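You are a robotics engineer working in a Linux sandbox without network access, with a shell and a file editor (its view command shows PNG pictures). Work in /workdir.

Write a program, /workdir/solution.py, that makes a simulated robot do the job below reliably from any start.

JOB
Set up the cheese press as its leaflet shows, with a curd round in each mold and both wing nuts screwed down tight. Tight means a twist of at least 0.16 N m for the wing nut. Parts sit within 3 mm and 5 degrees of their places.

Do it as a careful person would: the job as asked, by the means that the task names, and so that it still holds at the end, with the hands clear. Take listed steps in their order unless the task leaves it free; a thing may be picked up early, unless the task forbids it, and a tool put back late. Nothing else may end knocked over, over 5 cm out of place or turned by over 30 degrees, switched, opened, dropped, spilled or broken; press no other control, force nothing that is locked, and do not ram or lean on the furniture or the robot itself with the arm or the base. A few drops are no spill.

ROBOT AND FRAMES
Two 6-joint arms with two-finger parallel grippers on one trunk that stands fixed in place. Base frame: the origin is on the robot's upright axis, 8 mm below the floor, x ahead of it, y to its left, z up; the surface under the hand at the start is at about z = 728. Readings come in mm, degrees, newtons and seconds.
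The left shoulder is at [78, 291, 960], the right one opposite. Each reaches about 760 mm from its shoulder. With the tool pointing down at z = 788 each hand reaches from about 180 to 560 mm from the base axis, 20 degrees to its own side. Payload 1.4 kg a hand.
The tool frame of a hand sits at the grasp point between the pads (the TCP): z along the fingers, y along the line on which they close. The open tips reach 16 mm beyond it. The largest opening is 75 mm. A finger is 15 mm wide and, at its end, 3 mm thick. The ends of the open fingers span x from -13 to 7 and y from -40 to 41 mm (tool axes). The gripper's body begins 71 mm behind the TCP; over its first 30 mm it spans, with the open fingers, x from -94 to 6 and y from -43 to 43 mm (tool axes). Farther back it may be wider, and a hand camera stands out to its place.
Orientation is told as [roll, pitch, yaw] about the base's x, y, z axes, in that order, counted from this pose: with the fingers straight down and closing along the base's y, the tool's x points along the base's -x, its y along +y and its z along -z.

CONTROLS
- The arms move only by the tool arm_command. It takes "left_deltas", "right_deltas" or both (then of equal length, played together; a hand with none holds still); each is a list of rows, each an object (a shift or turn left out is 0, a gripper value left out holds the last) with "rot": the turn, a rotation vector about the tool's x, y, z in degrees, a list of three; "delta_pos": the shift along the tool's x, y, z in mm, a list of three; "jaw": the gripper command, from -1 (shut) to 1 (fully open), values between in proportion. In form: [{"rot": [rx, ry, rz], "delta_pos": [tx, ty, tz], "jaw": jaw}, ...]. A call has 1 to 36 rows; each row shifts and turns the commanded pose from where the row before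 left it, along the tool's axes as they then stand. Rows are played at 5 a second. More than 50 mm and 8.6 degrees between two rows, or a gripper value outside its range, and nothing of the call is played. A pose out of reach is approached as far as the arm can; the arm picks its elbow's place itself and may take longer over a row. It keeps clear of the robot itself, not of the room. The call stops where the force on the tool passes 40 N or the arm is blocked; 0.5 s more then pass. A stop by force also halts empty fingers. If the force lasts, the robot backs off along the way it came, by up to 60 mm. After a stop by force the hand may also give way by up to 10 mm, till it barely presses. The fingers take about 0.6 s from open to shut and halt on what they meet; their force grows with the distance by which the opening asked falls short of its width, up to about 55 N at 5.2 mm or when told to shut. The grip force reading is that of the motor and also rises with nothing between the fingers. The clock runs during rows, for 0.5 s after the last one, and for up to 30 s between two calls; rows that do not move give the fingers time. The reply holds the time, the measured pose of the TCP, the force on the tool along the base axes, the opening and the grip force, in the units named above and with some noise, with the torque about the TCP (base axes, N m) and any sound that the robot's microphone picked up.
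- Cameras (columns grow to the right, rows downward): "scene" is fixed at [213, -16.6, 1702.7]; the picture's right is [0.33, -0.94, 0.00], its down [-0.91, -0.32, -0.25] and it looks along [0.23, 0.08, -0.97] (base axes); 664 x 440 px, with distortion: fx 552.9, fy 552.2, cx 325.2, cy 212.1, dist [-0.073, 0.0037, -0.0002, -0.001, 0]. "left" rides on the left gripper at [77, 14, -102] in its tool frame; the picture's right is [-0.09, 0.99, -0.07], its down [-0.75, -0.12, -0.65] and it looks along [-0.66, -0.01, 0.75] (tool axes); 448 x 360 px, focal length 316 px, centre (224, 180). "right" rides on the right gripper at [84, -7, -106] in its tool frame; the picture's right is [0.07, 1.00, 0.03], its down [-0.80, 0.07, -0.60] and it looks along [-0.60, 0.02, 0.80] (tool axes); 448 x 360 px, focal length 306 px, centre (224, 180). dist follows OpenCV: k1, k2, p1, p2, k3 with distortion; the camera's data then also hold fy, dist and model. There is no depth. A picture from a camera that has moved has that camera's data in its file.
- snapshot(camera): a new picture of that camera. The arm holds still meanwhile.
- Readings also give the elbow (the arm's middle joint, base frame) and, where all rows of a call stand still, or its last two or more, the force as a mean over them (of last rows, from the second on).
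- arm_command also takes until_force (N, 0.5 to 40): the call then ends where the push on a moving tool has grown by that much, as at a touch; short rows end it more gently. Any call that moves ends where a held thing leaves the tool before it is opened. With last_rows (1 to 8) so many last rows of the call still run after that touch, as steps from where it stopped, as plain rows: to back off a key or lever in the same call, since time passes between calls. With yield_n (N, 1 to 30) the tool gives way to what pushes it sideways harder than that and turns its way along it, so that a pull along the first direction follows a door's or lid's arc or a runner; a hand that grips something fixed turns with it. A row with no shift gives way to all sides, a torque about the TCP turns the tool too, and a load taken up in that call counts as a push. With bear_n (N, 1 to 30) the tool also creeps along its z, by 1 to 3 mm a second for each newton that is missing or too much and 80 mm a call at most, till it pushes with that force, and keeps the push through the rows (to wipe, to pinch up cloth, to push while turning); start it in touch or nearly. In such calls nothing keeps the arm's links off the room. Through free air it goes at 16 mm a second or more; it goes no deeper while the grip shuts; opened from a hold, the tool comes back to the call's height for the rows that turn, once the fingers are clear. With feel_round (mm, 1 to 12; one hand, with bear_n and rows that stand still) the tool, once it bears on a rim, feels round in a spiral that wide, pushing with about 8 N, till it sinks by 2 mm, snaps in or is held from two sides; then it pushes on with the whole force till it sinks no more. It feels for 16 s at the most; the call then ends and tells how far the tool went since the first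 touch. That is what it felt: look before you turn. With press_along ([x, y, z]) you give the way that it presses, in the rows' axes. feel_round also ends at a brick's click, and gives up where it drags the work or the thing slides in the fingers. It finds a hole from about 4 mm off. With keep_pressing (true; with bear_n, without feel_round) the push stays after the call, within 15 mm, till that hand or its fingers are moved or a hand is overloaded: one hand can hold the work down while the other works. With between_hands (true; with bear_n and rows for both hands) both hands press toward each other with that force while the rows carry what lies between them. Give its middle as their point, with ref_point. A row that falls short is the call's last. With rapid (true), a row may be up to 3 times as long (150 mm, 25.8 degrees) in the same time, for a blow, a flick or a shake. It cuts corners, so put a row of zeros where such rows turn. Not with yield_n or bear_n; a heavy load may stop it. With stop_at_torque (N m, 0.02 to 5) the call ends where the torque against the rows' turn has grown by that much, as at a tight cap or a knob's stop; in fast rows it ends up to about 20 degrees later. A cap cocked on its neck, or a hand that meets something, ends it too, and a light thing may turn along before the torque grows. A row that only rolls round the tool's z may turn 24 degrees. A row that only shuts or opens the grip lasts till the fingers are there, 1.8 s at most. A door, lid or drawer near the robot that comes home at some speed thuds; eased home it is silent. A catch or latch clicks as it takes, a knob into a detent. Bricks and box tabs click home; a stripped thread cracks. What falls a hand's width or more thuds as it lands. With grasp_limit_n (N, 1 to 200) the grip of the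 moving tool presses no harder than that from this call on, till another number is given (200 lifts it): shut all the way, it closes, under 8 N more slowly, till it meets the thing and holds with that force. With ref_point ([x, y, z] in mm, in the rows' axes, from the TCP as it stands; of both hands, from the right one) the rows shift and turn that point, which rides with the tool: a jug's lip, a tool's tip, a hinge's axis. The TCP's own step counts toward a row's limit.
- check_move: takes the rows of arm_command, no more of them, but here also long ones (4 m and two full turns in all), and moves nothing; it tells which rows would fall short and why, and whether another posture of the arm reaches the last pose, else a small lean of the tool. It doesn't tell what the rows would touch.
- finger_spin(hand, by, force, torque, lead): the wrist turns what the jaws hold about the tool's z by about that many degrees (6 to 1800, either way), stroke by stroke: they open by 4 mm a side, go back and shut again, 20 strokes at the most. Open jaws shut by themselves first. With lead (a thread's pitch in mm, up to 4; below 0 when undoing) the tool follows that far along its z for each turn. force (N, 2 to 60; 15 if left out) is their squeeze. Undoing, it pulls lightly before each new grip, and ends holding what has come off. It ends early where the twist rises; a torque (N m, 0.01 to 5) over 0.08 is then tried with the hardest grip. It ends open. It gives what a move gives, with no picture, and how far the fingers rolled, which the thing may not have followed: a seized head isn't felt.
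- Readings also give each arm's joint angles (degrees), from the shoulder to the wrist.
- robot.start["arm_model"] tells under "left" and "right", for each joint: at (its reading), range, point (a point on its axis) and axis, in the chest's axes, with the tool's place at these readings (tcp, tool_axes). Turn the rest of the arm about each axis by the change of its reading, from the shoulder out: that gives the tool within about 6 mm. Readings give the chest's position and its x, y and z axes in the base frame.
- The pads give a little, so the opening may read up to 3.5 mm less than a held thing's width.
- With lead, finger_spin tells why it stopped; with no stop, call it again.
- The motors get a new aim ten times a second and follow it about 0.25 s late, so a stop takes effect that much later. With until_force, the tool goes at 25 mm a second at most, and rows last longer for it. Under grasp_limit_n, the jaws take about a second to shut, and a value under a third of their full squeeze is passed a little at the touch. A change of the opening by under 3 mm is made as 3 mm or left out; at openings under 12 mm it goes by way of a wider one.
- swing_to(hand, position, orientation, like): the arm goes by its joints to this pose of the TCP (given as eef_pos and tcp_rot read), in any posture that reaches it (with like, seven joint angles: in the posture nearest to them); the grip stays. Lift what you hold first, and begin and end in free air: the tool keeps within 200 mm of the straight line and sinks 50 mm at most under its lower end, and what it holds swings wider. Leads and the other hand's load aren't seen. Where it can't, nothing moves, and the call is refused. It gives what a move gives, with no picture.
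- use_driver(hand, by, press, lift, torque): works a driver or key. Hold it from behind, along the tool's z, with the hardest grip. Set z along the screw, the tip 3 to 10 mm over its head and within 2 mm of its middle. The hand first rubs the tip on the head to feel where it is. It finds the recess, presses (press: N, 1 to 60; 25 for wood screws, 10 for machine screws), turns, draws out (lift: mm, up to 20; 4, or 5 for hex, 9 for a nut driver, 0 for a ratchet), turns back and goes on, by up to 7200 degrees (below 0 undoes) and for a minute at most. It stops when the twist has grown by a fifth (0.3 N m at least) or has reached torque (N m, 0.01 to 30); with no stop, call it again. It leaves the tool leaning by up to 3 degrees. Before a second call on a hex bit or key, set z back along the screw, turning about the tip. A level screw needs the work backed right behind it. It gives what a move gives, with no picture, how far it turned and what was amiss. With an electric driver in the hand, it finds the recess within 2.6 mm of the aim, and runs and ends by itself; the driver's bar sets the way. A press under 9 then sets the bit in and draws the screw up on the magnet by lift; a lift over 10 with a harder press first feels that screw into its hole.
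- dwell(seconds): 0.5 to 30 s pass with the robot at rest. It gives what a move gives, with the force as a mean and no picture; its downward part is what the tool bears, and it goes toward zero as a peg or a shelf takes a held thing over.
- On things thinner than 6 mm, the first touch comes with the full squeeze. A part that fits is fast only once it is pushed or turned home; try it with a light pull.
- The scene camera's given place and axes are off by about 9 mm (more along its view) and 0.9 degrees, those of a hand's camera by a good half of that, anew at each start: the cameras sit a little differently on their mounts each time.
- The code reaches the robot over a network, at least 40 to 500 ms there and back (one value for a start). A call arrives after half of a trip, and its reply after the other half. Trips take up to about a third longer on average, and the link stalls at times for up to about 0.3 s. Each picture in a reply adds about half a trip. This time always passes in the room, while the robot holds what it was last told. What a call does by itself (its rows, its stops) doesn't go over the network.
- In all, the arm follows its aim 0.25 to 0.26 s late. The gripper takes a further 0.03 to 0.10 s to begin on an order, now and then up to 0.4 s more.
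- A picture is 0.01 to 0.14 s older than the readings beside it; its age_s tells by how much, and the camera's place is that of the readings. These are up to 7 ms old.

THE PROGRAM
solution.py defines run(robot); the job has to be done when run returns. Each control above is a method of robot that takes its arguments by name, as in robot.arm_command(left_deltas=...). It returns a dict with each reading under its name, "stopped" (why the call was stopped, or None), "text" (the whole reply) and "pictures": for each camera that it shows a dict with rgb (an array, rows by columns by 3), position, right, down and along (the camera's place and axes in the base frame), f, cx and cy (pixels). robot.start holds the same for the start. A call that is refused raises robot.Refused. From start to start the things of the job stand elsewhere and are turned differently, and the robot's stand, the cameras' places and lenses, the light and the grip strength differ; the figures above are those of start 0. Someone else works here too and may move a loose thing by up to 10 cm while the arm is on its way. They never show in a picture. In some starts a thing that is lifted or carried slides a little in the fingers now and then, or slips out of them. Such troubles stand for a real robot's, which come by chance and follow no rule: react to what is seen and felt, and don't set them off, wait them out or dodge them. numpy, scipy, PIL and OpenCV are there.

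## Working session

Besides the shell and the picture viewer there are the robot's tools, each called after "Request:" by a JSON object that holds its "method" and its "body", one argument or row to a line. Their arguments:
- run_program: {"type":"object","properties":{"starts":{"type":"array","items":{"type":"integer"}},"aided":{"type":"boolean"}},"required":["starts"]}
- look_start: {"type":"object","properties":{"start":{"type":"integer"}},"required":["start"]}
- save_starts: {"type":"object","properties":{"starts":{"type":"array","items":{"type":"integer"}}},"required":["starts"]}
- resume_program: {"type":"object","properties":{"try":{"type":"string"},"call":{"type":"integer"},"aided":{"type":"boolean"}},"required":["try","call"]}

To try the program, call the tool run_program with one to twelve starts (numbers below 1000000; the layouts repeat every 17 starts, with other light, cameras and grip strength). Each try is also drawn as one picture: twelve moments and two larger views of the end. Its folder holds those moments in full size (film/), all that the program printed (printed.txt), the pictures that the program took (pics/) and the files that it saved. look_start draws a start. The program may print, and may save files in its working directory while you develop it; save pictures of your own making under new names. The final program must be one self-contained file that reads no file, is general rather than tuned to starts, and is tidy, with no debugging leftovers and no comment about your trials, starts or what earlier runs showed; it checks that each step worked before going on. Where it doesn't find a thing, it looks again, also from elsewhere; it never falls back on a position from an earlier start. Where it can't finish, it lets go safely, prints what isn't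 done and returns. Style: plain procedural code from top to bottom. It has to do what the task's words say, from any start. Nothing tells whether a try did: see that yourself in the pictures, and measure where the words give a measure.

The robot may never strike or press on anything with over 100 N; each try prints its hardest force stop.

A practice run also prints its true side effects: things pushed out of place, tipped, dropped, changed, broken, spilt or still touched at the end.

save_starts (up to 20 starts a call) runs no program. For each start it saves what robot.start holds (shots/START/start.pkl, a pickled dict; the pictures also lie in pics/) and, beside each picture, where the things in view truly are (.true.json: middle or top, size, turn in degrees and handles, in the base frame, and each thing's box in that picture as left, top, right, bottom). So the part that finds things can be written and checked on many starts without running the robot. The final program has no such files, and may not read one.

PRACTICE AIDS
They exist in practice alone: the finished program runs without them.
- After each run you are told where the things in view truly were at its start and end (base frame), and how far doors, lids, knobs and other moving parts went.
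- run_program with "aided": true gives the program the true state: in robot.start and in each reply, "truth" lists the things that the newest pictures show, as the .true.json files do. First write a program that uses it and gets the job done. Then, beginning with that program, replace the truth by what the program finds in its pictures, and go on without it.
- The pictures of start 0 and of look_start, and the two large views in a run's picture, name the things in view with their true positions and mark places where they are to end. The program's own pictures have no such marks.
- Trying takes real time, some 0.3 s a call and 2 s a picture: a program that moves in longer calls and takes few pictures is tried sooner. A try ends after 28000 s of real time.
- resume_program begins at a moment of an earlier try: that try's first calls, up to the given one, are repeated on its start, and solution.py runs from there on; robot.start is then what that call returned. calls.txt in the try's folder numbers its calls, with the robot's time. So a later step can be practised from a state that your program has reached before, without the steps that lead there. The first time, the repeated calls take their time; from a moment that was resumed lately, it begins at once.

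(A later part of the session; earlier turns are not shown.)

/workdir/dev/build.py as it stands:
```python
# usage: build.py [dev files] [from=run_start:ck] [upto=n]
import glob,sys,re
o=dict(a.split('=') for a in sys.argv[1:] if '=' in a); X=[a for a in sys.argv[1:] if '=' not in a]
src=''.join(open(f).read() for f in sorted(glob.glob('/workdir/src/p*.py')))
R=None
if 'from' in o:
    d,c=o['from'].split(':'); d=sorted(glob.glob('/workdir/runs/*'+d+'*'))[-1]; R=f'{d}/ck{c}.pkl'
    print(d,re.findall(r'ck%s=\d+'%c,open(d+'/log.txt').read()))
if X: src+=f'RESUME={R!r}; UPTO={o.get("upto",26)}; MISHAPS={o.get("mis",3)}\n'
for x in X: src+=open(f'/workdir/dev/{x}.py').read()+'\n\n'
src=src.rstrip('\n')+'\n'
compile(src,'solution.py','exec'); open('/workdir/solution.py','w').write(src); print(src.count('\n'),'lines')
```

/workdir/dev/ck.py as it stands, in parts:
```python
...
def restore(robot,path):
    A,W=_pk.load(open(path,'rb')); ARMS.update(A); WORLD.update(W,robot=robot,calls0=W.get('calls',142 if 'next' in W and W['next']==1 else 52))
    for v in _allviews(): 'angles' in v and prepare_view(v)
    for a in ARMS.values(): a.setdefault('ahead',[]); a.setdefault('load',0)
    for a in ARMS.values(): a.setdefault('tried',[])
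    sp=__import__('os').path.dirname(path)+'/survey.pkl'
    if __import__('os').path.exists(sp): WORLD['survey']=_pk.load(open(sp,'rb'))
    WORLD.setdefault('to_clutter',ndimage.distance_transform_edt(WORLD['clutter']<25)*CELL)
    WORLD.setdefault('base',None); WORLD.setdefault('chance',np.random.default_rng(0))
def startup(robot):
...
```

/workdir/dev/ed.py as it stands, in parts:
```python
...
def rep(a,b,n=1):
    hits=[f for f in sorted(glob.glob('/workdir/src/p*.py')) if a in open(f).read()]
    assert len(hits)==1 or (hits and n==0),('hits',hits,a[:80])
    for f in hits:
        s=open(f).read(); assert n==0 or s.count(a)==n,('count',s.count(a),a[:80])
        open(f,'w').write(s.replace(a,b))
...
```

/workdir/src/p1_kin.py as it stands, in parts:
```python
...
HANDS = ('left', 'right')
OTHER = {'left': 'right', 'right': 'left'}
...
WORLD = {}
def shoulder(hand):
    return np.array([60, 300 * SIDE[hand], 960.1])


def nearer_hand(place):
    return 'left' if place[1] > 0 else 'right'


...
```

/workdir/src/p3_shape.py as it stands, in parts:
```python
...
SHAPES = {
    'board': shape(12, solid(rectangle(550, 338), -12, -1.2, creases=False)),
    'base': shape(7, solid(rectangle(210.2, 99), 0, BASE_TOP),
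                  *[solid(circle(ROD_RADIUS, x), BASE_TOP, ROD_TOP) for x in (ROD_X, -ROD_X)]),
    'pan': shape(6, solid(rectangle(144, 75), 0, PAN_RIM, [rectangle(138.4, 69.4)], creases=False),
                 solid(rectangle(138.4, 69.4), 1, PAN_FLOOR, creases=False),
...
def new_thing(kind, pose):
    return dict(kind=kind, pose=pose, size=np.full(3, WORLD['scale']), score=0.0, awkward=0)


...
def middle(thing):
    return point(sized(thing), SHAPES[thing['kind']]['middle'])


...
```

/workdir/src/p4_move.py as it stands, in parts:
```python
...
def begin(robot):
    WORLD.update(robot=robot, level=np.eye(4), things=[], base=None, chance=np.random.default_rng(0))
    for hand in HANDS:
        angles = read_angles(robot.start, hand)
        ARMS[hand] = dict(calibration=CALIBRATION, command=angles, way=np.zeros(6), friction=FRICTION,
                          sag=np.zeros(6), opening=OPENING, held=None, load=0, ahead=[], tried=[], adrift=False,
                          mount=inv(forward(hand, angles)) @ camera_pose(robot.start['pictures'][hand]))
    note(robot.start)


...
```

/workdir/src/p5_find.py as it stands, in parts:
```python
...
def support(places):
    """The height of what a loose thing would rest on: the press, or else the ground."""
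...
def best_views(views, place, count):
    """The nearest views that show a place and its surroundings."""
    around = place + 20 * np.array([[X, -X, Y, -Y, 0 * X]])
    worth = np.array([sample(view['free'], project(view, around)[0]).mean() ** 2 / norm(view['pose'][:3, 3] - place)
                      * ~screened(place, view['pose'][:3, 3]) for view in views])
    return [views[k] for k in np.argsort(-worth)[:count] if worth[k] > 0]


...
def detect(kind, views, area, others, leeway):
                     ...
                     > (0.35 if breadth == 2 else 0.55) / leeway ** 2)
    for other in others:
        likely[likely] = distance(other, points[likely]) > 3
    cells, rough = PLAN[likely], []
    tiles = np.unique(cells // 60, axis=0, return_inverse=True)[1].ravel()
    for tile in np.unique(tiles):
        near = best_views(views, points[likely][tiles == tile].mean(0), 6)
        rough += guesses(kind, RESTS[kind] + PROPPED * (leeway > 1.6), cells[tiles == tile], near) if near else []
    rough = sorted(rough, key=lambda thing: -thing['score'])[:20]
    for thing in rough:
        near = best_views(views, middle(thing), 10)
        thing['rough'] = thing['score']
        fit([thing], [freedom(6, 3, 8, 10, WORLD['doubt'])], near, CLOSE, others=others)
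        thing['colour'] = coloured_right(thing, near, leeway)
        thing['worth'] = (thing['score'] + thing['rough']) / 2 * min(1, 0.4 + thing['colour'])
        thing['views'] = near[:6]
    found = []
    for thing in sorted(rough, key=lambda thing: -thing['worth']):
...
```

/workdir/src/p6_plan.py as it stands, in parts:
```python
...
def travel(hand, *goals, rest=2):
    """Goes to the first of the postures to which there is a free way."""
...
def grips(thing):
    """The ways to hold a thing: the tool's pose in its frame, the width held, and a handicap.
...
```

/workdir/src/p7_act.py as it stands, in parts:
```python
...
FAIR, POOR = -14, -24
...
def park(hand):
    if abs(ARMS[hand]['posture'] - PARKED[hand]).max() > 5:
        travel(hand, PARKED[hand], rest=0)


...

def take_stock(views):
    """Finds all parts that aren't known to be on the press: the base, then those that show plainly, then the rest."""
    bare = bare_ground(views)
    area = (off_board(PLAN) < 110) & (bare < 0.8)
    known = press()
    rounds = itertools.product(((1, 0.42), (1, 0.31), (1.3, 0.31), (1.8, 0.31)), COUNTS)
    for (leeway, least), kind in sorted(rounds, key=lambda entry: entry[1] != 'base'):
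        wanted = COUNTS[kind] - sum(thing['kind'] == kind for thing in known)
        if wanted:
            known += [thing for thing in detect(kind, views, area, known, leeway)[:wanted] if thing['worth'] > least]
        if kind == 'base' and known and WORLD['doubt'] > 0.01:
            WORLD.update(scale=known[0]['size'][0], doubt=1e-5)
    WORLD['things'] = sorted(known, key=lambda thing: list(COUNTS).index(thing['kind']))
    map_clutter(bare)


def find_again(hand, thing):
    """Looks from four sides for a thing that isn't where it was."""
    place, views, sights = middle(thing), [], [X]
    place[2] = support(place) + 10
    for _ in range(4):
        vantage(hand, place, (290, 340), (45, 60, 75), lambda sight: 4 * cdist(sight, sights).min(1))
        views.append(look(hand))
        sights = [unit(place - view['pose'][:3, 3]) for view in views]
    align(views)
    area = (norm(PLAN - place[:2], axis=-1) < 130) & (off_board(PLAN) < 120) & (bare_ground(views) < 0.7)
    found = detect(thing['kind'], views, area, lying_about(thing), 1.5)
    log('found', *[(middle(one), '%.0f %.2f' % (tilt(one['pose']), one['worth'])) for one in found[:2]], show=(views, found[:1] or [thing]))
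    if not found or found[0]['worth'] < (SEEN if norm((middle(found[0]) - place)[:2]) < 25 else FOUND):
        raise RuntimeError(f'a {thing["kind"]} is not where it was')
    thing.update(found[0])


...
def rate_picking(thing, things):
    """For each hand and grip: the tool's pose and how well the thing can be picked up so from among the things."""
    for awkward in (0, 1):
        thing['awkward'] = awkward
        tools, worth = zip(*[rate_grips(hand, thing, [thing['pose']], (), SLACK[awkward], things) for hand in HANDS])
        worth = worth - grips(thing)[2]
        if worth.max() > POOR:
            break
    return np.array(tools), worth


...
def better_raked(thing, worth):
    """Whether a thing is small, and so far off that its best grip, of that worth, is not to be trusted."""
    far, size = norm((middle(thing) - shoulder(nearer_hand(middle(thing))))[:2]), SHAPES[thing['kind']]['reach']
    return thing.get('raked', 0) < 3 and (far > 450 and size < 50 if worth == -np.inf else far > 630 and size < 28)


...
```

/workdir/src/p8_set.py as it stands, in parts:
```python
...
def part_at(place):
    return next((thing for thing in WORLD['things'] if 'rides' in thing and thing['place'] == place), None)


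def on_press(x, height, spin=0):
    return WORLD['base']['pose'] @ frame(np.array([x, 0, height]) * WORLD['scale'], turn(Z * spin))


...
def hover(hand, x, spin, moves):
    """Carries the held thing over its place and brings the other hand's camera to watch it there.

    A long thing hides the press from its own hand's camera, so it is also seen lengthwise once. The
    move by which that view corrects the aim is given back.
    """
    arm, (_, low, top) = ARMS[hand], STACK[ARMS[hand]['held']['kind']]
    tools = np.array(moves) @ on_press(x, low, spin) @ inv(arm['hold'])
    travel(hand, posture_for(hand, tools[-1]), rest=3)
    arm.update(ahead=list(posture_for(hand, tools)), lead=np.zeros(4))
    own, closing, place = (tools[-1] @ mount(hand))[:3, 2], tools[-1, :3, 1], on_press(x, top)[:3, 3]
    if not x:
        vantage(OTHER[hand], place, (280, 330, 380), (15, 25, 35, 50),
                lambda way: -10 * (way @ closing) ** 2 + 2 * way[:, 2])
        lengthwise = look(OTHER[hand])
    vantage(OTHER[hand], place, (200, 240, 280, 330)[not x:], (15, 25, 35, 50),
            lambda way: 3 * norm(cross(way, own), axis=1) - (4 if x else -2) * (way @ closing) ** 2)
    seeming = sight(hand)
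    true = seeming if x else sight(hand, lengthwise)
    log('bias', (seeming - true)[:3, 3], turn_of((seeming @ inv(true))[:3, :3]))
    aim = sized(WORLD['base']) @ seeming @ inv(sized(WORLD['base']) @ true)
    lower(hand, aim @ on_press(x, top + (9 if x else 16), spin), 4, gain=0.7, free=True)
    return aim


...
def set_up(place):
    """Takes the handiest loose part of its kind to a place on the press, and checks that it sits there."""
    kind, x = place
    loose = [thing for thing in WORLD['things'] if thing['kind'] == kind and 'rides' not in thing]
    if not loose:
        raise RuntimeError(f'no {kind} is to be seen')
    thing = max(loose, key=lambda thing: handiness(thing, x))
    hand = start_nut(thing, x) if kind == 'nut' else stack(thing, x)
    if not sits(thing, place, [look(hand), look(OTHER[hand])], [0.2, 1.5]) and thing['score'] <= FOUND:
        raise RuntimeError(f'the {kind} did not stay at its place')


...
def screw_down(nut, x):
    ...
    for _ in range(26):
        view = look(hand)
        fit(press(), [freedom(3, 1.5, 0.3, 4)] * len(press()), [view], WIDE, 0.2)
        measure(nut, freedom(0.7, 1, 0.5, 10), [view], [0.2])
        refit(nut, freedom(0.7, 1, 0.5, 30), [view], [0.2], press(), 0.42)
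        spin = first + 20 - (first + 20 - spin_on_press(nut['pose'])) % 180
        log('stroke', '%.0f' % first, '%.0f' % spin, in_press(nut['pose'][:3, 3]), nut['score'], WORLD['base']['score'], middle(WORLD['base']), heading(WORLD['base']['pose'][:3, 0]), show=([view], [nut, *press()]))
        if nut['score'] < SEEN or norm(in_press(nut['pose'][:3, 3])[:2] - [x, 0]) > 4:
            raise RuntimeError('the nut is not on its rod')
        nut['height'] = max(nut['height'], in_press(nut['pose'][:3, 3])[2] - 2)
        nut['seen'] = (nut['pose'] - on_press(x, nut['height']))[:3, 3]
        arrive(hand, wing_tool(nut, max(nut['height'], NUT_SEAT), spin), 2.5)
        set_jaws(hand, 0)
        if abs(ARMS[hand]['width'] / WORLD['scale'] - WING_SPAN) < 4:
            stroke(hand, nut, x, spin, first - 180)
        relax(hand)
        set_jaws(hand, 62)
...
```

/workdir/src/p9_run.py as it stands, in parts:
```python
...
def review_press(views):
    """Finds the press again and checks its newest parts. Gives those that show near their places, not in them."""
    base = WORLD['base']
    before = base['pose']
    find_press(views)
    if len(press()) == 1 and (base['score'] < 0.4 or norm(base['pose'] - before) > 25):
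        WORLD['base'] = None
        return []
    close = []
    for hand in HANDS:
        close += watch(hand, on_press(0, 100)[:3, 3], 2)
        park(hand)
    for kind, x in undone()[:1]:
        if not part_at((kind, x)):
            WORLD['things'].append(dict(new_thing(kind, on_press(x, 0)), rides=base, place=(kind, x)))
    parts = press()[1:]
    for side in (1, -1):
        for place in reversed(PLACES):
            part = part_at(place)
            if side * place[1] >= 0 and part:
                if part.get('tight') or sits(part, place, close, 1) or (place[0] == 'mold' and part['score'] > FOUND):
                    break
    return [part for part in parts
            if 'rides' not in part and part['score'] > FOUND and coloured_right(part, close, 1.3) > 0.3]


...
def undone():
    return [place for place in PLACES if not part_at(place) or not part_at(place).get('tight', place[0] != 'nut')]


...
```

```bash
cd /workdir; for f in $(grep -l review runs/0[34]*/log.txt); do echo $f; grep -A4 -B1 " review " $f | grep -E "MISHAP|SET" | cut -c1-140; done | head -90
```

```text
runs/032_start136/log.txt
[655 1031s] SET nut 84.40 [-0.50 0.86 0.03] 0.40 0.10 [0.24 0.00 0.03 0.04] [79 0 76 77]
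[655 1031s] SET washer 84.40 [-1.3 -0.6 -0.5] 0.80 0.36 [0.45 0.48 0.31 0.30] [79 23 80 78]
[655 1031s] SET washer -84.40 [-0.71 0.60 -0.82] 0.35 0.46 [0.48 0.57 0.41 0.33] [77 79 36 54]
[950 1646s] SET nut -84.40 [0.40 -0.94 -0.42] 0.67 0.24 [0.29 0.50 0.00 0.14] [86 12 0 73]
[950 1646s] SET washer -84.40 [-0.0 -0.5 -1.5] 0.97 0.43 [0.47 0.36 0.00 0.45] [79 25 0 79]
runs/032_start141/log.txt
[367 666s] SET mold 33.80 [1.1 -0.4 -1.5] 0.72 0.63 [0.64 0.67 0.63 0.62] [91 91 91 86]
[367 666s] SET mold -33.80 [-0.8 -0.3 3.8] 2.67 0.16 [0.15 0.14 0.16 0.17] [92 103 104 107]
[367 666s] SET curd -33.80 [0.80 -0.14 0.13] 0.87 0.59 [0.58 0.64 0.56 0.60] [50 78 79 81]
runs/033_start147/log.txt
[395 662s] SET pan 0 [0.1 0.5 3.5] 1.28 0.13 [0.12 0.14 0.13 0.14] [379 377 377 383]
[655 1062s] SET pan 0 [-2.0 0.4 1.2] 1.74 0.10 [0.12 0.12 0.10 0.09] [369 373 370 375]
[741 1244s] MISHAP the curd slipped out of the fingers
[810 1377s] SET curd 33.80 [0.57 0.07 -0.13] 0.71 0.62 [0.66 0.71 0.58 0.54] [80 79 80 80]
[810 1377s] SET curd -33.80 [-1.5 5.5 -2.6] 0.99 0.40 [0.18 0.67 0.55 0.19] [66 77 76 76]
[810 1377s] SET pan 0 [-0.52 0.22 -0.20] 0.55 0.44 [0.47 0.46 0.40 0.42] [325 318 332 332]
runs/033_start150/log.txt
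[668 938s] SET bar 0 [-0.1 -0.3 1.6] 2.40 0.16 [0.22 0.18 0.16 0.07] [134 142 131 140]
[668 938s] SET follower 33.80 [0.04 -0.89 0.73] 2.82 0.51 [0.48 0.59 0.56 0.43] [53 47 49 46]
[668 938s] SET follower -33.80 [-0.5 -2.3 0.2] 1.38 0.47 [0.41 0.60 0.55 0.36] [48 49 43 56]
[832 1201s] SET bar 0 [0.14 -0.69 0.99] 1.19 0.14 [0.17 0.16 0.18 0.06] [130 142 128 141]
[832 1201s] SET follower 33.80 [0.2 -1.2 0.7] 2.53 0.51 [0.46 0.60 0.56 0.46] [53 46 48 46]
[832 1201s] SET follower -33.80 [0.4 -2.5 -0.1] 0.61 0.44 [0.34 0.55 0.57 0.35] [50 49 44 57]
[1202 1739s] SET washer 84.40 [-0.1 -0.0 -1.7] 1.36 0.37 [0.43 0.37 0.00 0.34] [48 77 0 79]
[1202 1739s] SET washer -84.40 [0.3 1.4 -0.6] 0.52 0.16 [0.46 0.19 0.11 0.13] [5 46 23 52]
[1202 1739s] SET spring -84.40 [0.56 -0.37 -0.62] 1.66 0.40 [0.00 0.36 0.45 0.45] [0 47 23 45]
runs/033_start152/log.txt
[990 1796s] MISHAP a nut is not where it was
[1057 1930s] SET nut -84.40 [0.4 1.1 -1.7] 1.99 0.14 [0.21 0.41 0.08 0.11] [77 4 58 76]
[1057 1930s] SET washer -84.40 [0.3 -0.3 -1.1] 1.31 0.32 [0.27 0.23 0.34 0.39] [80 22 52 78]
[1194 2226s] SET nut -84.40 [-1.4 -0.3 2.2] 1.36 0.23 [0.22 0.29 0.11 0.31] [76 20 64 80]
[1194 2226s] SET washer -84.40 [-3.0 -0.9 -1.4] 2.07 0.31 [0.28 0.29 0.32 0.34] [68 32 63 79]
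[1194 2226s] MISHAP no hand gets at a nut
[1258 2370s] SET nut -84.40 [-0.98 0.65 -0.26] 1.75 0.35 [0.29 0.42 0.37 0.37] [75 30 55 84]
runs/034_start143/log.txt
[256 442s] MISHAP no curd is to be seen
[319 557s] SET curd 33.80 [1.1 -0.5 -0.1] 0.54 0.59 [0.72 0.69 0.50 0.47] [79 81 79 79]
[319 557s] SET curd -33.80 [-0.8 -0.4 -3.2] 0.28 0.17 [0.14 0.11 0.20 0.21] [66 79 77 78]
[319 557s] SET pan 0 [-0.77 0.46 -0.18] 0.42 0.54 [0.52 0.64 0.52 0.48] [298 355 333 319]
[329 613s] MISHAP a curd is not where it was
[390 725s] SET curd 33.80 [1.4 -0.4 -0.0] 0.44 0.60 [0.71 0.73 0.52 0.45] [79 79 79 79]
[390 725s] SET curd -33.80 [-0.4 0.8 -3.0] 2.37 0.16 [0.15 0.10 0.19 0.22] [68 79 73 76]
[390 725s] SET pan 0 [-0.73 0.44 -0.11] 0.47 0.55 [0.54 0.64 0.51 0.48] [301 356 333 321]
[390 725s] MISHAP no curd is to be seen
[454 863s] SET curd 33.80 [1.5 -0.5 0.1] 0.45 0.61 [0.76 0.73 0.53 0.42] [80 79 79 79]
[454 863s] SET curd -33.80 [-0.4 -0.2 -3.3] 0.30 0.16 [0.17 0.10 0.17 0.19] [68 77 73 77]
[454 863s] SET pan 0 [-0.75 0.46 -0.13] 0.61 0.55 [0.57 0.65 0.50 0.48] [285 357 334 319]
[454 863s] MISHAP no curd is to be seen
[520 1005s] SET curd 33.80 [1.4 -0.3 0.0] 0.36 0.59 [0.69 0.72 0.53 0.45] [79 80 79 79]
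[520 1005s] SET curd -33.80 [-0.4 0.1 -2.7] 1.84 0.16 [0.11 0.12 0.19 0.20] [67 78 72 77]
[520 1005s] SET pan 0 [-0.67 0.44 -0.19] 0.49 0.54 [0.54 0.65 0.51 0.48] [298 358 334 322]
runs/035_start139/log.txt
[505 945s] SET follower 33.80 [-0.23 0.43 0.68] 0.57 0.07 [0.10 0.08 0.04 0.05] [51 44 44 45]
[505 945s] SET mold 33.80 [-0.9 1.4 -1.0] 0.61 0.61 [0.59 0.62 0.61 0.62] [91 91 81 91]
[505 945s] SET mold -33.80 [-0.1 0.4 -1.1] 0.64 0.59 [0.63 0.61 0.57 0.58] [82 91 91 91]
[768 1472s] SET spring 84.40 [-0.7 1.2 0.2] 0.29 0.14 [0.12 0.00 0.15 0.20] [38 0 48 8]
[768 1472s] SET bar 0 [-0.82 0.43 0.29] 0.52 0.59 [0.58 0.63 0.62 0.53] [140 122 140 130]
[768 1472s] SET bar 0 [-0.82 0.37 0.29] 0.52 0.59 [0.57 0.64 0.63 0.54] [140 122 141 130]
runs/035_start140/log.txt
[696 1151s] SET spring 84.40 [1.7 0.5 0.5] 0.65 0.32 [0.39 0.61 0.10 0.29] [37 13 22 48]
[696 1151s] SET spring -84.40 [-1.1 -0.5 -0.2] 1.16 0.13 [0.24 0.15 0.05 0.05] [47 33 34 42]
[696 1151s] SET bar 0 [0.8 -1.1 -0.2] 0.83 0.57 [0.65 0.60 0.37 0.62] [128 123 101 132]
runs/035_start145/log.txt
[912 1556s] MISHAP no hand gets at a nut
[977 1678s] SET nut -84.40 [-1.5 1.5 -1.0] 2.14 0.13 [0.07 0.03 0.27 0.06] [75 9 76 57]
[977 1678s] SET washer -84.40 [0.0 -0.6 -1.9] 1.27 0.39 [0.39 0.00 0.40 0.39] [75 0 75 48]
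runs/036_start163/log.txt
[624 933s] SET spring 84.40 [1.6 -0.4 0.3] 0.34 0.37 [0.34 0.34 0.39 0.43] [48 48 26 49]
[624 933s] SET spring -84.40 [-0.71 -0.30 0.32] 0.20 0.10 [0.03 0.15 0.10 0.14] [47 48 17 9]
[624 933s] SET bar 0 [0.78 -0.41 -0.16] 1.02 0.64 [0.67 0.58 0.63 0.69] [125 120 88 121]
runs/036_start167/log.txt
[366 610s] SET mold 33.80 [0.2 0.2 -1.3] 0.47 0.64 [0.56 0.64 0.68 0.67] [83 91 91 86]
[366 610s] SET mold -33.80 [4.3 -0.7 2.7] 0.91 0.22 [0.29 0.16 0.26 0.19] [77 96 98 103]
runs/038_start166/log.txt
[201 352s] MISHAP the curd slipped out of the fingers
[265 470s] SET curd 33.80 [-0.7 0.4 -3.3] 1.35 0.19 [0.10 0.24 0.22 0.19] [73 78 78 76]
[265 470s] SET pan 0 [0.18 0.75 -0.04] 0.28 0.56 [0.55 0.58 0.57 0.53] [384 383 385 360]
[265 470s] SET pan 0 [0.16 0.77 -0.04] 0.29 0.56 [0.55 0.58 0.57 0.53] [383 383 385 360]
[366 734s] MISHAP a curd is not where it was
[429 854s] SET curd 33.80 [-0.74 0.62 0.04] 0.38 0.62 [0.59 0.63 0.66 0.62] [79 79 79 79]
[429 854s] SET curd -33.80 [0.2 0.3 -2.2] 1.22 0.19 [0.14 0.22 0.22 0.17] [67 74 74 72]
[429 854s] SET pan 0 [0.20 0.78 -0.02] 0.14 0.57 [0.52 0.57 0.58 0.60] [312 337 336 303]
[429 854s] MISHAP no hand gets at a curd
[489 997s] SET curd 33.80 [-0.60 0.59 0.17] 0.36 0.65 [0.64 0.63 0.70 0.65] [79 79 79 79]
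[489 997s] SET curd -33.80 [-0.0 0.4 -2.2] 1.24 0.19 [0.15 0.19 0.23 0.21] [67 74 74 72]
[489 997s] SET pan 0 [0.16 0.78 0.02] 0.17 0.57 [0.53 0.58 0.59 0.60] [310 337 336 302]
[533 1140s] MISHAP a curd is not where it was
[598 1259s] SET curd 33.80 [-0.58 0.68 0.11] 0.57 0.64 [0.65 0.62 0.70 0.62] [80 79 79 80]
[598 1259s] SET curd -33.80 [0.6 0.4 -2.3] 1.29 0.20 [0.14 0.20 0.20 0.27] [67 74 74 65]
```

```bash
cd /workdir; awk '{printf "%s", substr($4,1,1)}' runs/050_start227/calls.txt | fold -w 100 | head -12; sed -n '50,56p;102,108p;154,160p' runs/050_start227/calls.txt; sed -n 1,212p src/p2_cam.py | grep -n "def "
```

```text
aaasasasasasasasasasasasasaasasasasasasasasasasasasaaaasasasasasasasasasasasasaasasasasasasasasasasa
sasaaaasasasasasasasasasasasasaasasasasasasasasasasasasaaaaasasaaaasasaaaaaaassaasasaaaaasaaassaaaaa
aaassaasasaaaaaasaasassssassaaassaaassaaaassaaassaaassaaassaaassaaassaaassaassaaaaaaaaassaasasaaaaas
aaassaassaaassaasasaaaasasaaaaaaaassasasaaaasaassaassaaassaasasaaaaaaasasasasasasaaaaaasaassassaassa
assaaassaasasaaaasaassassaassaassaassaaassaassasaaaasasassassaassaassaassaassaaassaasasaaaasaassassa
aassaaassaassaassaassaassaassaassaaassaasasaaaasaasassssassaassaassaaassaassaaaaaassaasasaaaaaasaass
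assaassaassaaassaasasaaaasaassassaassaassaassaassaassaassaassaassaassaassaassaassaassaaassaasasasasa
sasasaaaasaassassaassaaaaassaasasaaaasaassassaassaaaaassaasasaaaasasasasaaaaassaasaaaaaaassasasaaaas
aassaassaaaassaaassaasaaaaaaaasaaaaaaaaaasaaaaaaaaaasaaaaaaaaaasaaaaaaaaaasaaaaaaaaaasaaaaaaaaaaasaa
aaaaaaaasaaaaaaaaaasaaaaaaaaaaaaaasaaaaaaaaaaaaaaaaaasaaaaaaaaaaaaaasasaaaasasaaaaaaassasasaaaasaass
aassaaaassaaassaasaaaaaaaasaaaaaaaaaasaaaaaaaaaasaaaaaaaaaasaaaaaaaaaasaaaaaaaaaasaaaaaaaaaasaaaaaaa
aaaasaaaaaaaaaaaasaaaaaaaaaaaaaaaaaasaaaaaaaaaaaaaaaaaasaaaaaaaaaaaaaaaaaaaaaa50 82.6 s arm_command
51 82.8 s snapshot
52 85.1 s arm_command
53 104.9 s arm_command
54 106.2 s arm_command
55 107.9 s arm_command
56 108.1 s snapshot
102 184.2 s arm_command
103 184.4 s snapshot
104 186.6 s arm_command
105 204.7 s arm_command
106 206.0 s arm_command
107 207.7 s arm_command
108 207.9 s snapshot
154 284.0 s arm_command
155 284.2 s snapshot
156 286.6 s arm_command
157 317.9 s arm_command
158 319.2 s arm_command
159 322.7 s arm_command
160 327.2 s arm_command
10:def finger_sections(width):
18:def camera_pose(picture):
23:def project(view, points):
29:def rays(view, pixels):
34:def screened(points, eyes):
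40:def sample(image, pixels):
45:def mount(hand):
50:def locate_camera(view):
58:def gripper_free(view):
71:def edge_field(rgb, free):
80:def prepare_view(view):
87:def make_view(hand, picture, angles, way, width):
97:def finger_tips(views):
118:def match_features(views, gap, ratio):
137:def adjust_calibration(views, pairs, tolerance):
181:def describe(view, hidden):
189:def calibrate(views):
204:def align(views):
```

```bash
cd /workdir/dev; cat ed.py; cat > e51.py <<'EOF'
from ed import *
rep("""    rough = sorted(rough, key=lambda thing: -thing['score'])[:20]
""","""    rough = [thing for thing in rough if best_views(views, middle(thing), 1)]
    rough = sorted(rough, key=lambda thing: -thing['score'])[:20]
""")
rep('''def find_again(hand, thing):
    """Looks from four sides for a thing that isn't where it was."""
    place, views, sights = middle(thing), [], [X]
    place[2] = support(place) + 10
''','''def find_again(hand, thing):
    """Looks from four sides for a thing that isn't where it was, with the other hand if it is far off for this one."""
    place, views, sights = middle(thing), [], [X]
    place[2] = support(place) + 10
    if stretch(hand, thing) > stretch(OTHER[hand], thing) + 100:
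        park(hand)
        hand = OTHER[hand]
''')
rep('''def take_stock(views):
''','''def stretch(hand, thing):
    return norm((middle(thing) - shoulder(hand))[:2])


def take_stock(views):
''')
rep("""    far, size = norm((middle(thing) - shoulder(nearer_hand(middle(thing))))[:2]), SHAPES[thing['kind']]['reach']
""","""    far, size = min(stretch(hand, thing) for hand in HANDS), SHAPES[thing['kind']]['reach']
""")
rep("""    for awkward in (0, 1):
        thing['awkward'] = awkward
""","""    strain = np.array([[max(stretch(hand, thing) - 580, 0) / 12] for hand in HANDS])
    for awkward in (0, 1):
        thing['awkward'] = awkward
""")
rep("""        worth = worth - grips(thing)[2]
        if worth.max() > POOR:""","""        worth = worth - grips(thing)[2] - (strain - strain.min())
        if worth.max() > POOR:""")
rep("""    tools = np.array(moves) @ on_press(x, low, spin) @ inv(arm['hold'])
    travel(""","""    WORLD['unsure'] = arm['held']['kind'], x
    tools = np.array(moves) @ on_press(x, low, spin) @ inv(arm['hold'])
    travel(""")
rep("""    if not loose:
        raise""","""    if not loose:
        WORLD['unsure'] = place
        raise""")
rep("""            raise RuntimeError('the nut is not on its rod')""","""            WORLD['unsure'] = None
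            del nut['rides']
            raise RuntimeError('the nut is not on its rod')""")
rep("""    for kind, x in undone()[:1]:
        if not part_at((kind, x)):
            WORLD['things'].append(dict(new_thing(kind, on_press(x, 0)), rides=base, place=(kind, x)))
""","""    if WORLD['unsure'] and not part_at(WORLD['unsure']):
        kind, x = WORLD['unsure']
        WORLD['things'].append(dict(new_thing(kind, on_press(x, 0)), rides=base, place=(kind, x)))
""")
rep('''    """Finds the press again and checks its newest parts. Gives those that show near their places, not in them."""
''','''    """Finds the press again and checks its newest parts, and the place into which one may have dropped unseen.

    Gives the parts that show near their places, not in them.
    """
''')
rep("things=[], base=None, chance","things=[], base=None, unsure=None, chance")
EOF
python e51.py; grep -n "nearer_hand" ../src/*.py; cat dry.py | head -50
```

```text
import glob
def rep(a,b,n=1):
    hits=[f for f in sorted(glob.glob('/workdir/src/p*.py')) if a in open(f).read()]
    assert len(hits)==1 or (hits and n==0),('hits',hits,a[:80])
    for f in hits:
        s=open(f).read(); assert n==0 or s.count(a)==n,('count',s.count(a),a[:80])
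        open(f,'w').write(s.replace(a,b))
def func(name,new):
    import re
    for f in sorted(glob.glob('/workdir/src/p*.py')):
        s=open(f).read(); m=re.search(r'^def %s\(.*?\n\n\n'%name,s,re.S|re.M)
        if m:
            open(f,'w').write(s[:m.start()]+(new.strip('\n')+'\n\n\n' if new else '')+s[m.end():]); return
    raise Exception('no '+name)
../src/p1_kin.py:94:def nearer_hand(place):
../src/p7_act.py:326:    hand = nearer_hand(before)
../src/p8_set.py:326:    hand = nearer_hand(middle(nut))
# dry run of the planning with a perfect arm: dry.py dN | run:ck
from lib import *
import warnings,traceback; warnings.simplefilter('ignore')
import lib
G=lib.__dict__; G['LOAD_FRICTION']=np.zeros(6); ROWS=[0]; EXPECT={}
class Rb:
    class Refused(Exception): pass
def _send(hand,commands,**o):
    a=ARMS[hand]; ROWS[0]+=len(commands)+4; assert np.isfinite(commands).all(),'nan'
    for r in rows_through(hand,commands): assert norm(r['delta_pos'])<50 and norm(r['rot'])<8.6,r
    a['command']=a['angles']=commands[-1]; a['friction']=np.zeros(6); a['sag']=np.zeros(6); a['load']=0
    a['width']=a['opening'] or EXPECT.get(hand,40*WORLD['scale'])
    a['posture']=true_angles(hand,a['angles'],a['way']); a['tool']=tool_at(hand,a['posture'])
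    if a['held']: a['held']['pose']=a['tool']@a['hold']
    n=[t for t in WORLD['things'] if 'twists' in t and not t.get('tight')]
    a['torque']=Z*(.1+(max(0,NUT_SEAT-n[0]['height'])*3.5 if n else 0))
def _look(hand):
    a=ARMS[hand]; p=a['tool']@mount(hand); return dict(pose=p,fitted=p,hand=hand)
def _fit(things,fr,views,*a,**k):
    for t in things:
        t.update(score=.9,scores=np.ones(len(views)),shown=np.ones(len(views),int))
        if t['kind']=='nut' and WORLD['base'] and abs(in_press(t['pose'][:3,3])[2]-ROD_TOP-5)<1 and 'height' not in t: t['pose']=shifted(t['pose'],-7.5*Z)
    for v in views: v['fitted']=v['pose']
_close=close_on
def _close_on(h,t,w): EXPECT[h]=w; r=_close(h,t,w); ARMS[h]['load']=0; return r
_sd=screw_down
def _screw(n,x): EXPECT.clear(); _sd(n,x)
def _log(*a,show=None):
    if a[0]=='take' and (VERB or a[1]=='nut' or a[-1] or float(a[6])<-14): print('  ',*a[1:],flush=True)
    if a[0] in('spots',) or VERB and a[0] in('goal','direct'): print('  ',*a)
_tv=travel
def _travel(h,*g,rest=2): WORLD['lastgoal']=g[0]; _tv(h,*g,rest=rest)
G.update(travel=_travel,send=_send,look=_look,fit=_fit,close_on=_close_on,screw_down=_screw,log=_log,coloured_right=lambda *a:1)
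VERB='v' in sys.argv
for n in [a for a in sys.argv[1:] if a!='v']:
    WORLD.clear(); WORLD['level']=np.eye(4)
    if ':' in n: ck(*n.split(':'))
    else: restore(None,f'/workdir/dev/cache/p{n}.pkl')
    WORLD['robot']=Rb; print(n); t0=time.time(); ROWS[0]=0
    for h in HANDS: ARMS[h]['opening']=75; _send(h,ARMS[h]['angles'][None]) if 0 else ARMS[h].update(command=ARMS[h]['angles'])
    try:
        for _ in range(20):
            if undone(): next_step()
            if _==0: cv2.imwrite(f'/tmp/top{n}.png',topview(n)[...,::-1])
        clear_hands()
    except RuntimeError as e: print('   FAIL',undone()[0],e,[f.name for f in traceback.extract_tb(e.__traceback__)][2:])
    if undone(): pickle.dump((ARMS,{k:x for k,x in WORLD.items() if k!='robot'}),open(f'cache/pf{n}.pkl','wb'))
    print('   cpu %.0f s, motion %.0f s, undone %d'%(time.time()-t0,ROWS[0]/5,len(undone())),flush=True)
```

```bash
cd /workdir/dev; cat > e52.py <<'EOF'
from ed import *
rep("""    if WORLD['unsure'] and not part_at(WORLD['unsure']):
""","""    if WORLD['unsure'] in undone()[:1] and not part_at(WORLD['unsure']):
""")
EOF
python e52.py; sed -i "s/WORLD.setdefault('base',None);/WORLD.setdefault('base',None); WORLD.setdefault('unsure',None);/" ck.py
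(timeout 560 python dry.py 102 103 104 105 106 107 108 109 > /tmp/d1.txt 2>&1 &) ; timeout 560 python dry.py 110 111 112 113 114 115 116 117 118 > /tmp/d2.txt 2>&1; sleep 5; grep -hE "^[0-9]|FAIL|cpu|Error|nut \[" /tmp/d1.txt /tmp/d2.txt | cut -c1-120
```

```text
102
KeyError: 'adrift'
110
KeyError: 'adrift'
```

```bash
cd /workdir/dev; sed -i "s/a.setdefault('tried',\[\])/a.setdefault('tried',[]); a.setdefault('adrift',False)/" ck.py
(timeout 560 python dry.py 102 103 104 105 106 107 108 109 > /tmp/d1.txt 2>&1 &) ; timeout 560 python dry.py 110 111 112 113 114 115 116 117 118 > /tmp/d2.txt 2>&1; sleep 5; grep -hE "^[0-9]|FAIL|cpu|Error" /tmp/d1.txt /tmp/d2.txt | cut -c1-120 | tr '\n' ' '
```

```text
102    cpu 31 s, motion 1366 s, undone 0 103    cpu 33 s, motion 1484 s, undone 0 110    cpu 32 s, motion 1408 s, undone 0 111 KeyError: 'free' 
```

```bash
cd /workdir/dev; tail -22 /tmp/d2.txt | cut -c1-150; cat /tmp/d1.txt | cut -c1-140 | tail -20
```

```text
    ~~~~~~^^^^^^^
  File "/workdir/src/p8_set.py", line 293, in set_up
    hand = start_nut(thing, x) if kind == 'nut' else stack(thing, x)
           ~~~~~~~~~^^^^^^^^^^
  File "/workdir/src/p8_set.py", line 241, in start_nut
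    hand, goal = fetch(nut, [on_press(x, STACK['nut'][1], spin) for spin in range(0, 180, 15)], moves, 0.7 * FAIR)
                 ~~~~~^^^^^^^^^^^^^^^^^^^^^^^^^^^^^^^^^^^^^^^^^^^^^^^^^^^^^^^^^^^^^^^^^^^^^^^^^^^^^^^^^^^^^^^^^^^^
  File "/workdir/src/p7_act.py", line 546, in fetch
    hand = take(thing, tools, worth)
  File "/workdir/src/p7_act.py", line 358, in take
    if better_raked(thing, worth.max()) and rake(thing):
                                            ~~~~^^^^^^^
  File "/workdir/src/p7_act.py", line 349, in rake
    find_again(hand, thing)
    ~~~~~~~~~~^^^^^^^^^^^^^
  File "/workdir/src/p7_act.py", line 75, in find_again
    align(views)
    ~~~~~^^^^^^^
  File "/workdir/src/p2_cam.py", line 207, in align
    describe(view, view['free'] == 0)
                   ~~~~^^^^^^^^
KeyError: 'free'
   spots pan left -2 [468. 192.] tipped 0
   nut [234.62 135.97 747.38] tilt 90 right 51 -4.7 [ 0.03  0.07 -1.  ] 
   spots nut left -2 [300. 216.] tipped 0
   nut [300.   216.   748.86] tilt 0 left 10 -3.4 [ 0.  0. -1.] 
   nut [ 275.29 -245.18  749.37] tilt 1 right 10 -4.1 [ 0.01  0.01 -1.  ] 
   cpu 31 s, motion 1366 s, undone 0
103
   spots pan left -2 [444. 156.] tipped 0
   spots curd left -2 [420. 312.] tipped 0
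   spots spring left -2 [384. 252.] tipped 0
   pan [444.   156.   726.81] tilt 0 left 57 -14.6 [ 0.34 -0.   -0.94] 
   spots mold right -5 [420.14 312.24] tipped 8
   bar [308.78 100.64 710.77] tilt 1 right 30 -15.5 [ 0.05  0.17 -0.98] 
   nut [ 426.6  -169.03  725.84] tilt 2 right 3 -8.1 [ 0.55  0.05 -0.83] 
   spots nut right -2 [384. 216.] tipped 0
   nut [384.   216.   725.92] tilt 0 left 10 -4.3 [ 0.  0. -1.] 
   nut [582.67 223.83 724.31] tilt 86 left 48 -6.8 [ 0.3   0.08 -0.95] 
   spots nut right -3 [ 552. -144.] tipped 0
   nut [ 552.   -144.    725.92] tilt 0 right 10 -4.6 [ 0.  0. -1.] 
   cpu 33 s, motion 1484 s, undone 0
```

```bash
cd /workdir/dev; pkill -f dry.py; sed -i "s/G.update(travel=_travel,/G.update(find_again=lambda h,t:None,travel=_travel,/" dry.py
(timeout 560 python dry.py 104 105 106 107 108 109 118 > /tmp/d1.txt 2>&1 &) ; timeout 560 python dry.py 111 112 113 114 115 116 117 > /tmp/d2.txt 2>&1; sleep 30; grep -hE "^[0-9]|FAIL|cpu|Error" /tmp/d1.txt /tmp/d2.txt | cut -c1-120 | tr '\n' ' '; sed -n 1,16p /tmp/d2.txt | cut -c1-110
```

```text
104    cpu 32 s, motion 1482 s, undone 0 105    cpu 64 s, motion 1434 s, undone 0 106    cpu 39 s, motion 1465 s, undone 0 107    cpu 29 s, motion 1432 s, undone 0 108    cpu 34 s, motion 1412 s, undone 0 109    cpu 43 s, motion 1463 s, undone 0 118    cpu 31 s, motion 1481 s, undone 0 111    cpu 38 s, motion 1511 s, undone 0 112    cpu 32 s, motion 1490 s, undone 0 113    cpu 45 s, motion 1439 s, undone 0 114    cpu 35 s, motion 1453 s, undone 0 115    cpu 29 s, motion 1402 s, undone 0 116    cpu 43 s, motion 1436 s, undone 0 117    cpu 33 s, motion 1482 s, undone 0 111
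   spots pan right -2 [ 480. -228.] tipped 0
   spots bar right -2 [ 468. -348.] tipped 0
   spots washer right -2 [ 348. -216.] tipped 0
   nut [ 355.79 -330.54  729.52] tilt 88 right 73 -5.2 [-0.05 -0.03 -1.  ] 
   spots nut left -2 [528. 120.] tipped 0
   nut [528.   120.   732.26] tilt 0 left 10 -4.1 [ 0.  0. -1.] 
   nut [660.34  10.07 730.63] tilt 89 right 485 -26.0 [ 0.73  0.1  -0.68] AWKWARD
   nut [602.71  37.9  730.63] tilt 89 right 19 -26.2 [ 0.67  0.17 -0.72] 
   spots nut right -5 [ 467.98 -239.93] tipped 8
   nut [ 468.   -240.    732.26] tilt 0 right 10 -3.9 [ 0.  0. -1.] 
   cpu 38 s, motion 1511 s, undone 0
112
   spots pan right -2 [ 468. -228.] tipped 0
   spots bar right -7 [ 396. -228.] tipped 0
   spots washer left -2 [384. 168.] tipped 0
```

```bash
cd /workdir/dev; cp -r ../src ../src_051; python build.py logf ck x6 rec; df -h /workdir | tail -1
```

```text
2513 lines
/dev/vda        252G   20G   62G  24% /
```

Request:
{"method": "run_program", "body": {
  "starts": [230,227,247,264],
  "aided": true
}}

```text
start 230: the program ran to its end; ended at 1928 s after 1164 calls; force stops 0; side effects: none; picture: runs/051_start230/film.png
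truly, at the start (base frame, mm): press base middle [648.0, -155.0, 812.0], turned 9.0 degrees; drip pan middle [453.0, -111.0, 735.0], turned 86.0 degrees; pressure bar middle [361.0, -85.0, 733.0], turned 74.0 degrees; curd round middle [560.0, -325.0, 743.0], turned -79.0 degrees; cheese mold middle [614.0, 108.0, 754.0], turned -143.0 degrees; wooden follower middle [321.0, 148.0, 740.0], turned -86.0 degrees; blue spring middle [503.0, 101.0, 737.0], turned -110.0 degrees; thick washer middle [402.0, 79.0, 729.0], turned 26.0 degrees; curd round middle [405.0, 146.0, 743.0], turned 33.0 degrees; cheese mold middle [649.0, -337.0, 754.0], turned 101.0 degrees; wooden follower middle [420.0, -236.0, 745.0], turned -38.0 degrees; blue spring middle [338.0, -256.0, 737.0], turned 98.0 degrees; thick washer middle [375.0, -295.0, 729.0], turned 71.0 degrees; wing nut middle [675.0, 16.0, 733.0], turned -76.0 degrees; wing nut middle [371.0, -327.0, 733.0], turned 3.0 degrees; folded red t-shirt middle [458.0, 297.0, 744.0], turned -92.0 degrees
truly, at the end (base frame, mm): press base middle [383.0, -6.0, 813.0], turned 88.0 degrees; drip pan middle [382.0, -6.0, 763.0], turned 89.0 degrees; pressure bar middle [383.0, -7.0, 848.0], turned 89.0 degrees; cheese mold middle [384.0, 28.0, 786.0], turned -91.0 degrees; wooden follower middle [384.0, 27.0, 818.0], turned -100.0 degrees; blue spring middle [386.0, 80.0, 870.0], turned -88.0 degrees; thick washer middle [386.0, 80.0, 887.0], turned -128.0 degrees; cheese mold middle [382.0, -42.0, 786.0], turned 50.0 degrees; wooden follower middle [383.0, -42.0, 818.0], turned -12.0 degrees; blue spring middle [380.0, -93.0, 870.0], turned 112.0 degrees; thick washer middle [381.0, -92.0, 887.0], turned 53.0 degrees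; wing nut middle [381.0, -93.0, 902.0], turned 112.0 degrees; wing nut middle [385.0, 81.0, 902.0], turned -168.0 degrees; door lever middle [20.0, 523.0, 1013.0], turned to -0.0 degrees (shut 0.0, open 40.0); napkin middle [384.0, -485.0, 731.0], its own corners [[470.0, -423.0, 747.0], [304.0, -417.0, 717.0], [316.0, -548.0, 717.0], [468.0, -557.0, 717.0]], 26% lying open; bread basket middle [384.0, -485.0, 730.0], turned -94.0 degrees
truly, parts that move: door lever turns from 0 (shut) to 40 (open) degrees: -0 at the start, -0 to -0 on the way, -0 at the end
Mishap at step 14: the nut slid in the fingers.
The press is set up and both wing nuts are tight.
real 2752 s, robot 2449 s

start 227: the program ran to its end; ended at 1751 s after 976 calls; force stops 0; side effects: none; picture: runs/051_start227/film.png
truly, at the start (base frame, mm): press base middle [570.0, -97.0, 819.0], turned -176.0 degrees; drip pan middle [364.0, -27.0, 744.0], turned 79.0 degrees; pressure bar middle [242.0, -35.0, 742.0], turned -85.0 degrees; curd round middle [620.0, 33.0, 743.0], turned -90.0 degrees; cheese mold middle [511.0, 101.0, 762.0], turned 1.0 degrees; wooden follower middle [221.0, 142.0, 747.0], turned -85.0 degrees; blue spring middle [410.0, 87.0, 746.0], turned 112.0 degrees; thick washer middle [368.0, 191.0, 737.0], turned -75.0 degrees; curd round middle [211.0, -182.0, 745.0], turned 84.0 degrees; cheese mold middle [515.0, -237.0, 762.0], turned 138.0 degrees; wooden follower middle [378.0, -229.0, 754.0], turned 109.0 degrees; blue spring middle [307.0, -166.0, 746.0], turned 0.0 degrees; thick washer middle [316.0, -231.0, 737.0], turned 56.0 degrees; wing nut middle [445.0, 20.0, 741.0], turned -94.0 degrees; wing nut middle [305.0, -284.0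, 743.0], turned -107.0 degrees; blue work board middle [404.0, -38.0, 727.0], turned -93.0 degrees
truly, at the end (base frame, mm): press base middle [335.0, -15.0, 821.0], turned 99.0 degrees; drip pan middle [335.0, -15.0, 771.0], turned 99.0 degrees; pressure bar middle [336.0, -16.0, 856.0], turned -81.0 degrees; cheese mold middle [329.0, 18.0, 794.0], turned -115.0 degrees; blue spring middle [322.0, 69.0, 878.0], turned 170.0 degrees; thick washer middle [323.0, 70.0, 895.0], turned -86.0 degrees; cheese mold middle [340.0, -49.0, 794.0], turned -116.0 degrees; wooden follower middle [341.0, -49.0, 826.0], turned 130.0 degrees; blue spring middle [348.0, -99.0, 878.0], turned 9.0 degrees; thick washer middle [348.0, -100.0, 895.0], turned 16.0 degrees; wing nut middle [322.0, 71.0, 910.0], turned 48.0 degrees; wing nut middle [348.0, -101.0, 910.0], turned 120.0 degrees; napkin middle [294.0, -416.0, 739.0], its own corners [[391.0, -343.0, 746.0], [214.0, -350.0, 725.0], [240.0, -466.0, 725.0], [382.0, -461.0, 740.0]], 26% lying open; folded red t-shirt middle [356.0, 367.0, 751.0], turned -91.0 degrees; bread basket middle [297.0, -416.0, 737.0], turned -93.0 degrees; folded yellow t-shirt middle [355.0, 370.0, 730.0], turned -94.0 degrees
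   [281 522s] arm_command right hand out of reach, approached as far as the arm can: row 4 (row 4: the arm would meet the robot's body; short by 4.0 mm and 1.0 degrees) | right joints allow a turn about the tool's z of: [100.0, -30.0]
The press is set up and both wing nuts are tight.
real 2476 s, robot 2239 s

start 247: the program ran to its end; ended at 2533 s after 1365 calls; force stops 0; side effects: none; picture: runs/051_start247/film.png
truly, at the start (base frame, mm): press base middle [648.0, -155.0, 812.0], turned 9.0 degrees; drip pan middle [453.0, -111.0, 735.0], turned 86.0 degrees; pressure bar middle [361.0, -85.0, 733.0], turned 74.0 degrees; curd round middle [560.0, -325.0, 743.0], turned -79.0 degrees; cheese mold middle [614.0, 108.0, 754.0], turned -143.0 degrees; wooden follower middle [321.0, 148.0, 740.0], turned -86.0 degrees; blue spring middle [503.0, 101.0, 737.0], turned -110.0 degrees; thick washer middle [402.0, 79.0, 729.0], turned 26.0 degrees; curd round middle [405.0, 146.0, 743.0], turned 33.0 degrees; cheese mold middle [649.0, -337.0, 754.0], turned 101.0 degrees; wooden follower middle [420.0, -236.0, 745.0], turned -38.0 degrees; blue spring middle [338.0, -256.0, 737.0], turned 98.0 degrees; thick washer middle [375.0, -295.0, 729.0], turned 71.0 degrees; wing nut middle [675.0, 16.0, 733.0], turned -76.0 degrees; wing nut middle [371.0, -327.0, 733.0], turned 3.0 degrees; folded red t-shirt middle [458.0, 297.0, 744.0], turned -92.0 degrees
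truly, at the end (base frame, mm): press base middle [382.0, -7.0, 813.0], turned 88.0 degrees; drip pan middle [382.0, -7.0, 763.0], turned 88.0 degrees; pressure bar middle [382.0, -8.0, 848.0], turned 88.0 degrees; cheese mold middle [384.0, 28.0, 786.0], turned -144.0 degrees; wooden follower middle [384.0, 28.0, 818.0], turned -86.0 degrees; blue spring middle [383.0, 78.0, 870.0], turned -75.0 degrees; thick washer middle [379.0, -94.0, 887.0], turned 160.0 degrees; cheese mold middle [381.0, -43.0, 786.0], turned -104.0 degrees; wooden follower middle [380.0, -43.0, 818.0], turned -11.0 degrees; blue spring middle [379.0, -94.0, 870.0], turned 126.0 degrees; thick washer middle [384.0, 80.0, 887.0], turned -66.0 degrees; wing nut middle [384.0, 80.0, 902.0], turned -121.0 degrees; wing nut middle [379.0, -94.0, 902.0], turned 126.0 degrees; napkin middle [384.0, -485.0, 731.0], its own corners [[470.0, -423.0, 747.0], [304.0, -417.0, 717.0], [316.0, -548.0, 717.0], [468.0, -557.0, 717.0]], 26% lying open; bread basket middle [384.0, -485.0, 730.0], turned -94.0 degrees; folded red t-shirt middle [458.0, 297.0, 744.0], turned -92.0 degrees
truly, parts that move: door lever turns from 0 (shut) to 40 (open) degrees: -0 at the start, -0 to -0 on the way, -0 at the end
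Mishap at step 1: the base slid in the fingers.
Mishap at step 1: the base does not come down.
Mishap at step 17: a nut is not where it was.
The press is set up and both wing nuts are tight.
real 3480 s, robot 3031 s

start 264: the program ran to its end; ended at 2808 s after 1364 calls; force stops 0; side effects: press nut on the floor; picture: runs/051_start264/film.png
truly, at the start (base frame, mm): press base middle [648.0, -155.0, 812.0], turned 9.0 degrees; drip pan middle [453.0, -111.0, 735.0], turned 86.0 degrees; pressure bar middle [361.0, -85.0, 733.0], turned 74.0 degrees; curd round middle [560.0, -325.0, 743.0], turned -79.0 degrees; cheese mold middle [614.0, 109.0, 754.0], turned -143.0 degrees; wooden follower middle [321.0, 148.0, 740.0], turned -86.0 degrees; blue spring middle [503.0, 101.0, 737.0], turned -110.0 degrees; thick washer middle [402.0, 79.0, 729.0], turned 26.0 degrees; curd round middle [404.0, 147.0, 743.0], turned 33.0 degrees; cheese mold middle [649.0, -336.0, 754.0], turned 101.0 degrees; wooden follower middle [420.0, -236.0, 745.0], turned -38.0 degrees; blue spring middle [338.0, -256.0, 737.0], turned 98.0 degrees; thick washer middle [375.0, -295.0, 729.0], turned 71.0 degrees; wing nut middle [675.0, 16.0, 733.0], turned -76.0 degrees; wing nut middle [371.0, -327.0, 733.0], turned 3.0 degrees; folded red t-shirt middle [458.0, 297.0, 744.0], turned -92.0 degrees
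truly, at the end (base frame, mm): press base middle [366.0, -7.0, 813.0], turned 98.0 degrees; drip pan middle [365.0, -7.0, 763.0], turned 98.0 degrees; pressure bar middle [366.0, -8.0, 848.0], turned 98.0 degrees; cheese mold middle [361.0, 28.0, 786.0], turned 160.0 degrees; wooden follower middle [362.0, 28.0, 818.0], turned -29.0 degrees; blue spring middle [354.0, 77.0, 870.0], turned -165.0 degrees; thick washer middle [353.0, 79.0, 887.0], turned -2.0 degrees; cheese mold middle [370.0, -42.0, 786.0], turned 48.0 degrees; wooden follower middle [369.0, -42.0, 818.0], turned -5.0 degrees; blue spring middle [378.0, -93.0, 870.0], turned 120.0 degrees; thick washer middle [379.0, -93.0, 887.0], turned -161.0 degrees; wing nut middle [698.0, 31.0, 726.0], turned -18.0 degrees; door lever middle [20.0, 523.0, 1013.0], turned to -0.0 degrees (shut 0.0, open 40.0); napkin middle [384.0, -485.0, 731.0], its own corners [[470.0, -422.0, 747.0], [304.0, -417.0, 717.0], [316.0, -548.0, 717.0], [468.0, -557.0, 717.0]], 26% lying open; bread basket middle [385.0, -485.0, 730.0], turned -94.0 degrees; folded red t-shirt middle [458.0, 297.0, 744.0], turned -92.0 degrees
truly, parts that move: door lever turns from 0 (shut) to 40 (open) degrees: -0 at the start, -0 to -0 on the way, -0 at the end
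   [666 1110s] arm_command right joints allow a turn about the tool's z of: [200.0, -30.0] | heard: thud | stopped in row 2 (left hand): the held thing left the tool; the commanded pose is now the measured one
Mishap at step 14: the nut slipped out of the fingers.
   [668 1111s] arm_command left joints allow a turn about the tool's z of: [200.0, -40.0] | heard: thud, thud
Mishap at step 15: a nut is not where it was.
Mishap at step 16: no hand gets at a nut.
Mishap at step 17: no hand gets at a nut.
Mishap at step 18: no hand gets at a nut.
Mishap at step 19: no hand gets at a nut.
Mishap at step 20: no hand gets at a nut.
Mishap at step 21: no hand gets at a nut.
Mishap at step 22: no hand gets at a nut.
Mishap at step 23: no hand gets at a nut.
Not done: the left nut
Not done: the right nut
real 2938 s, robot 2183 s
```

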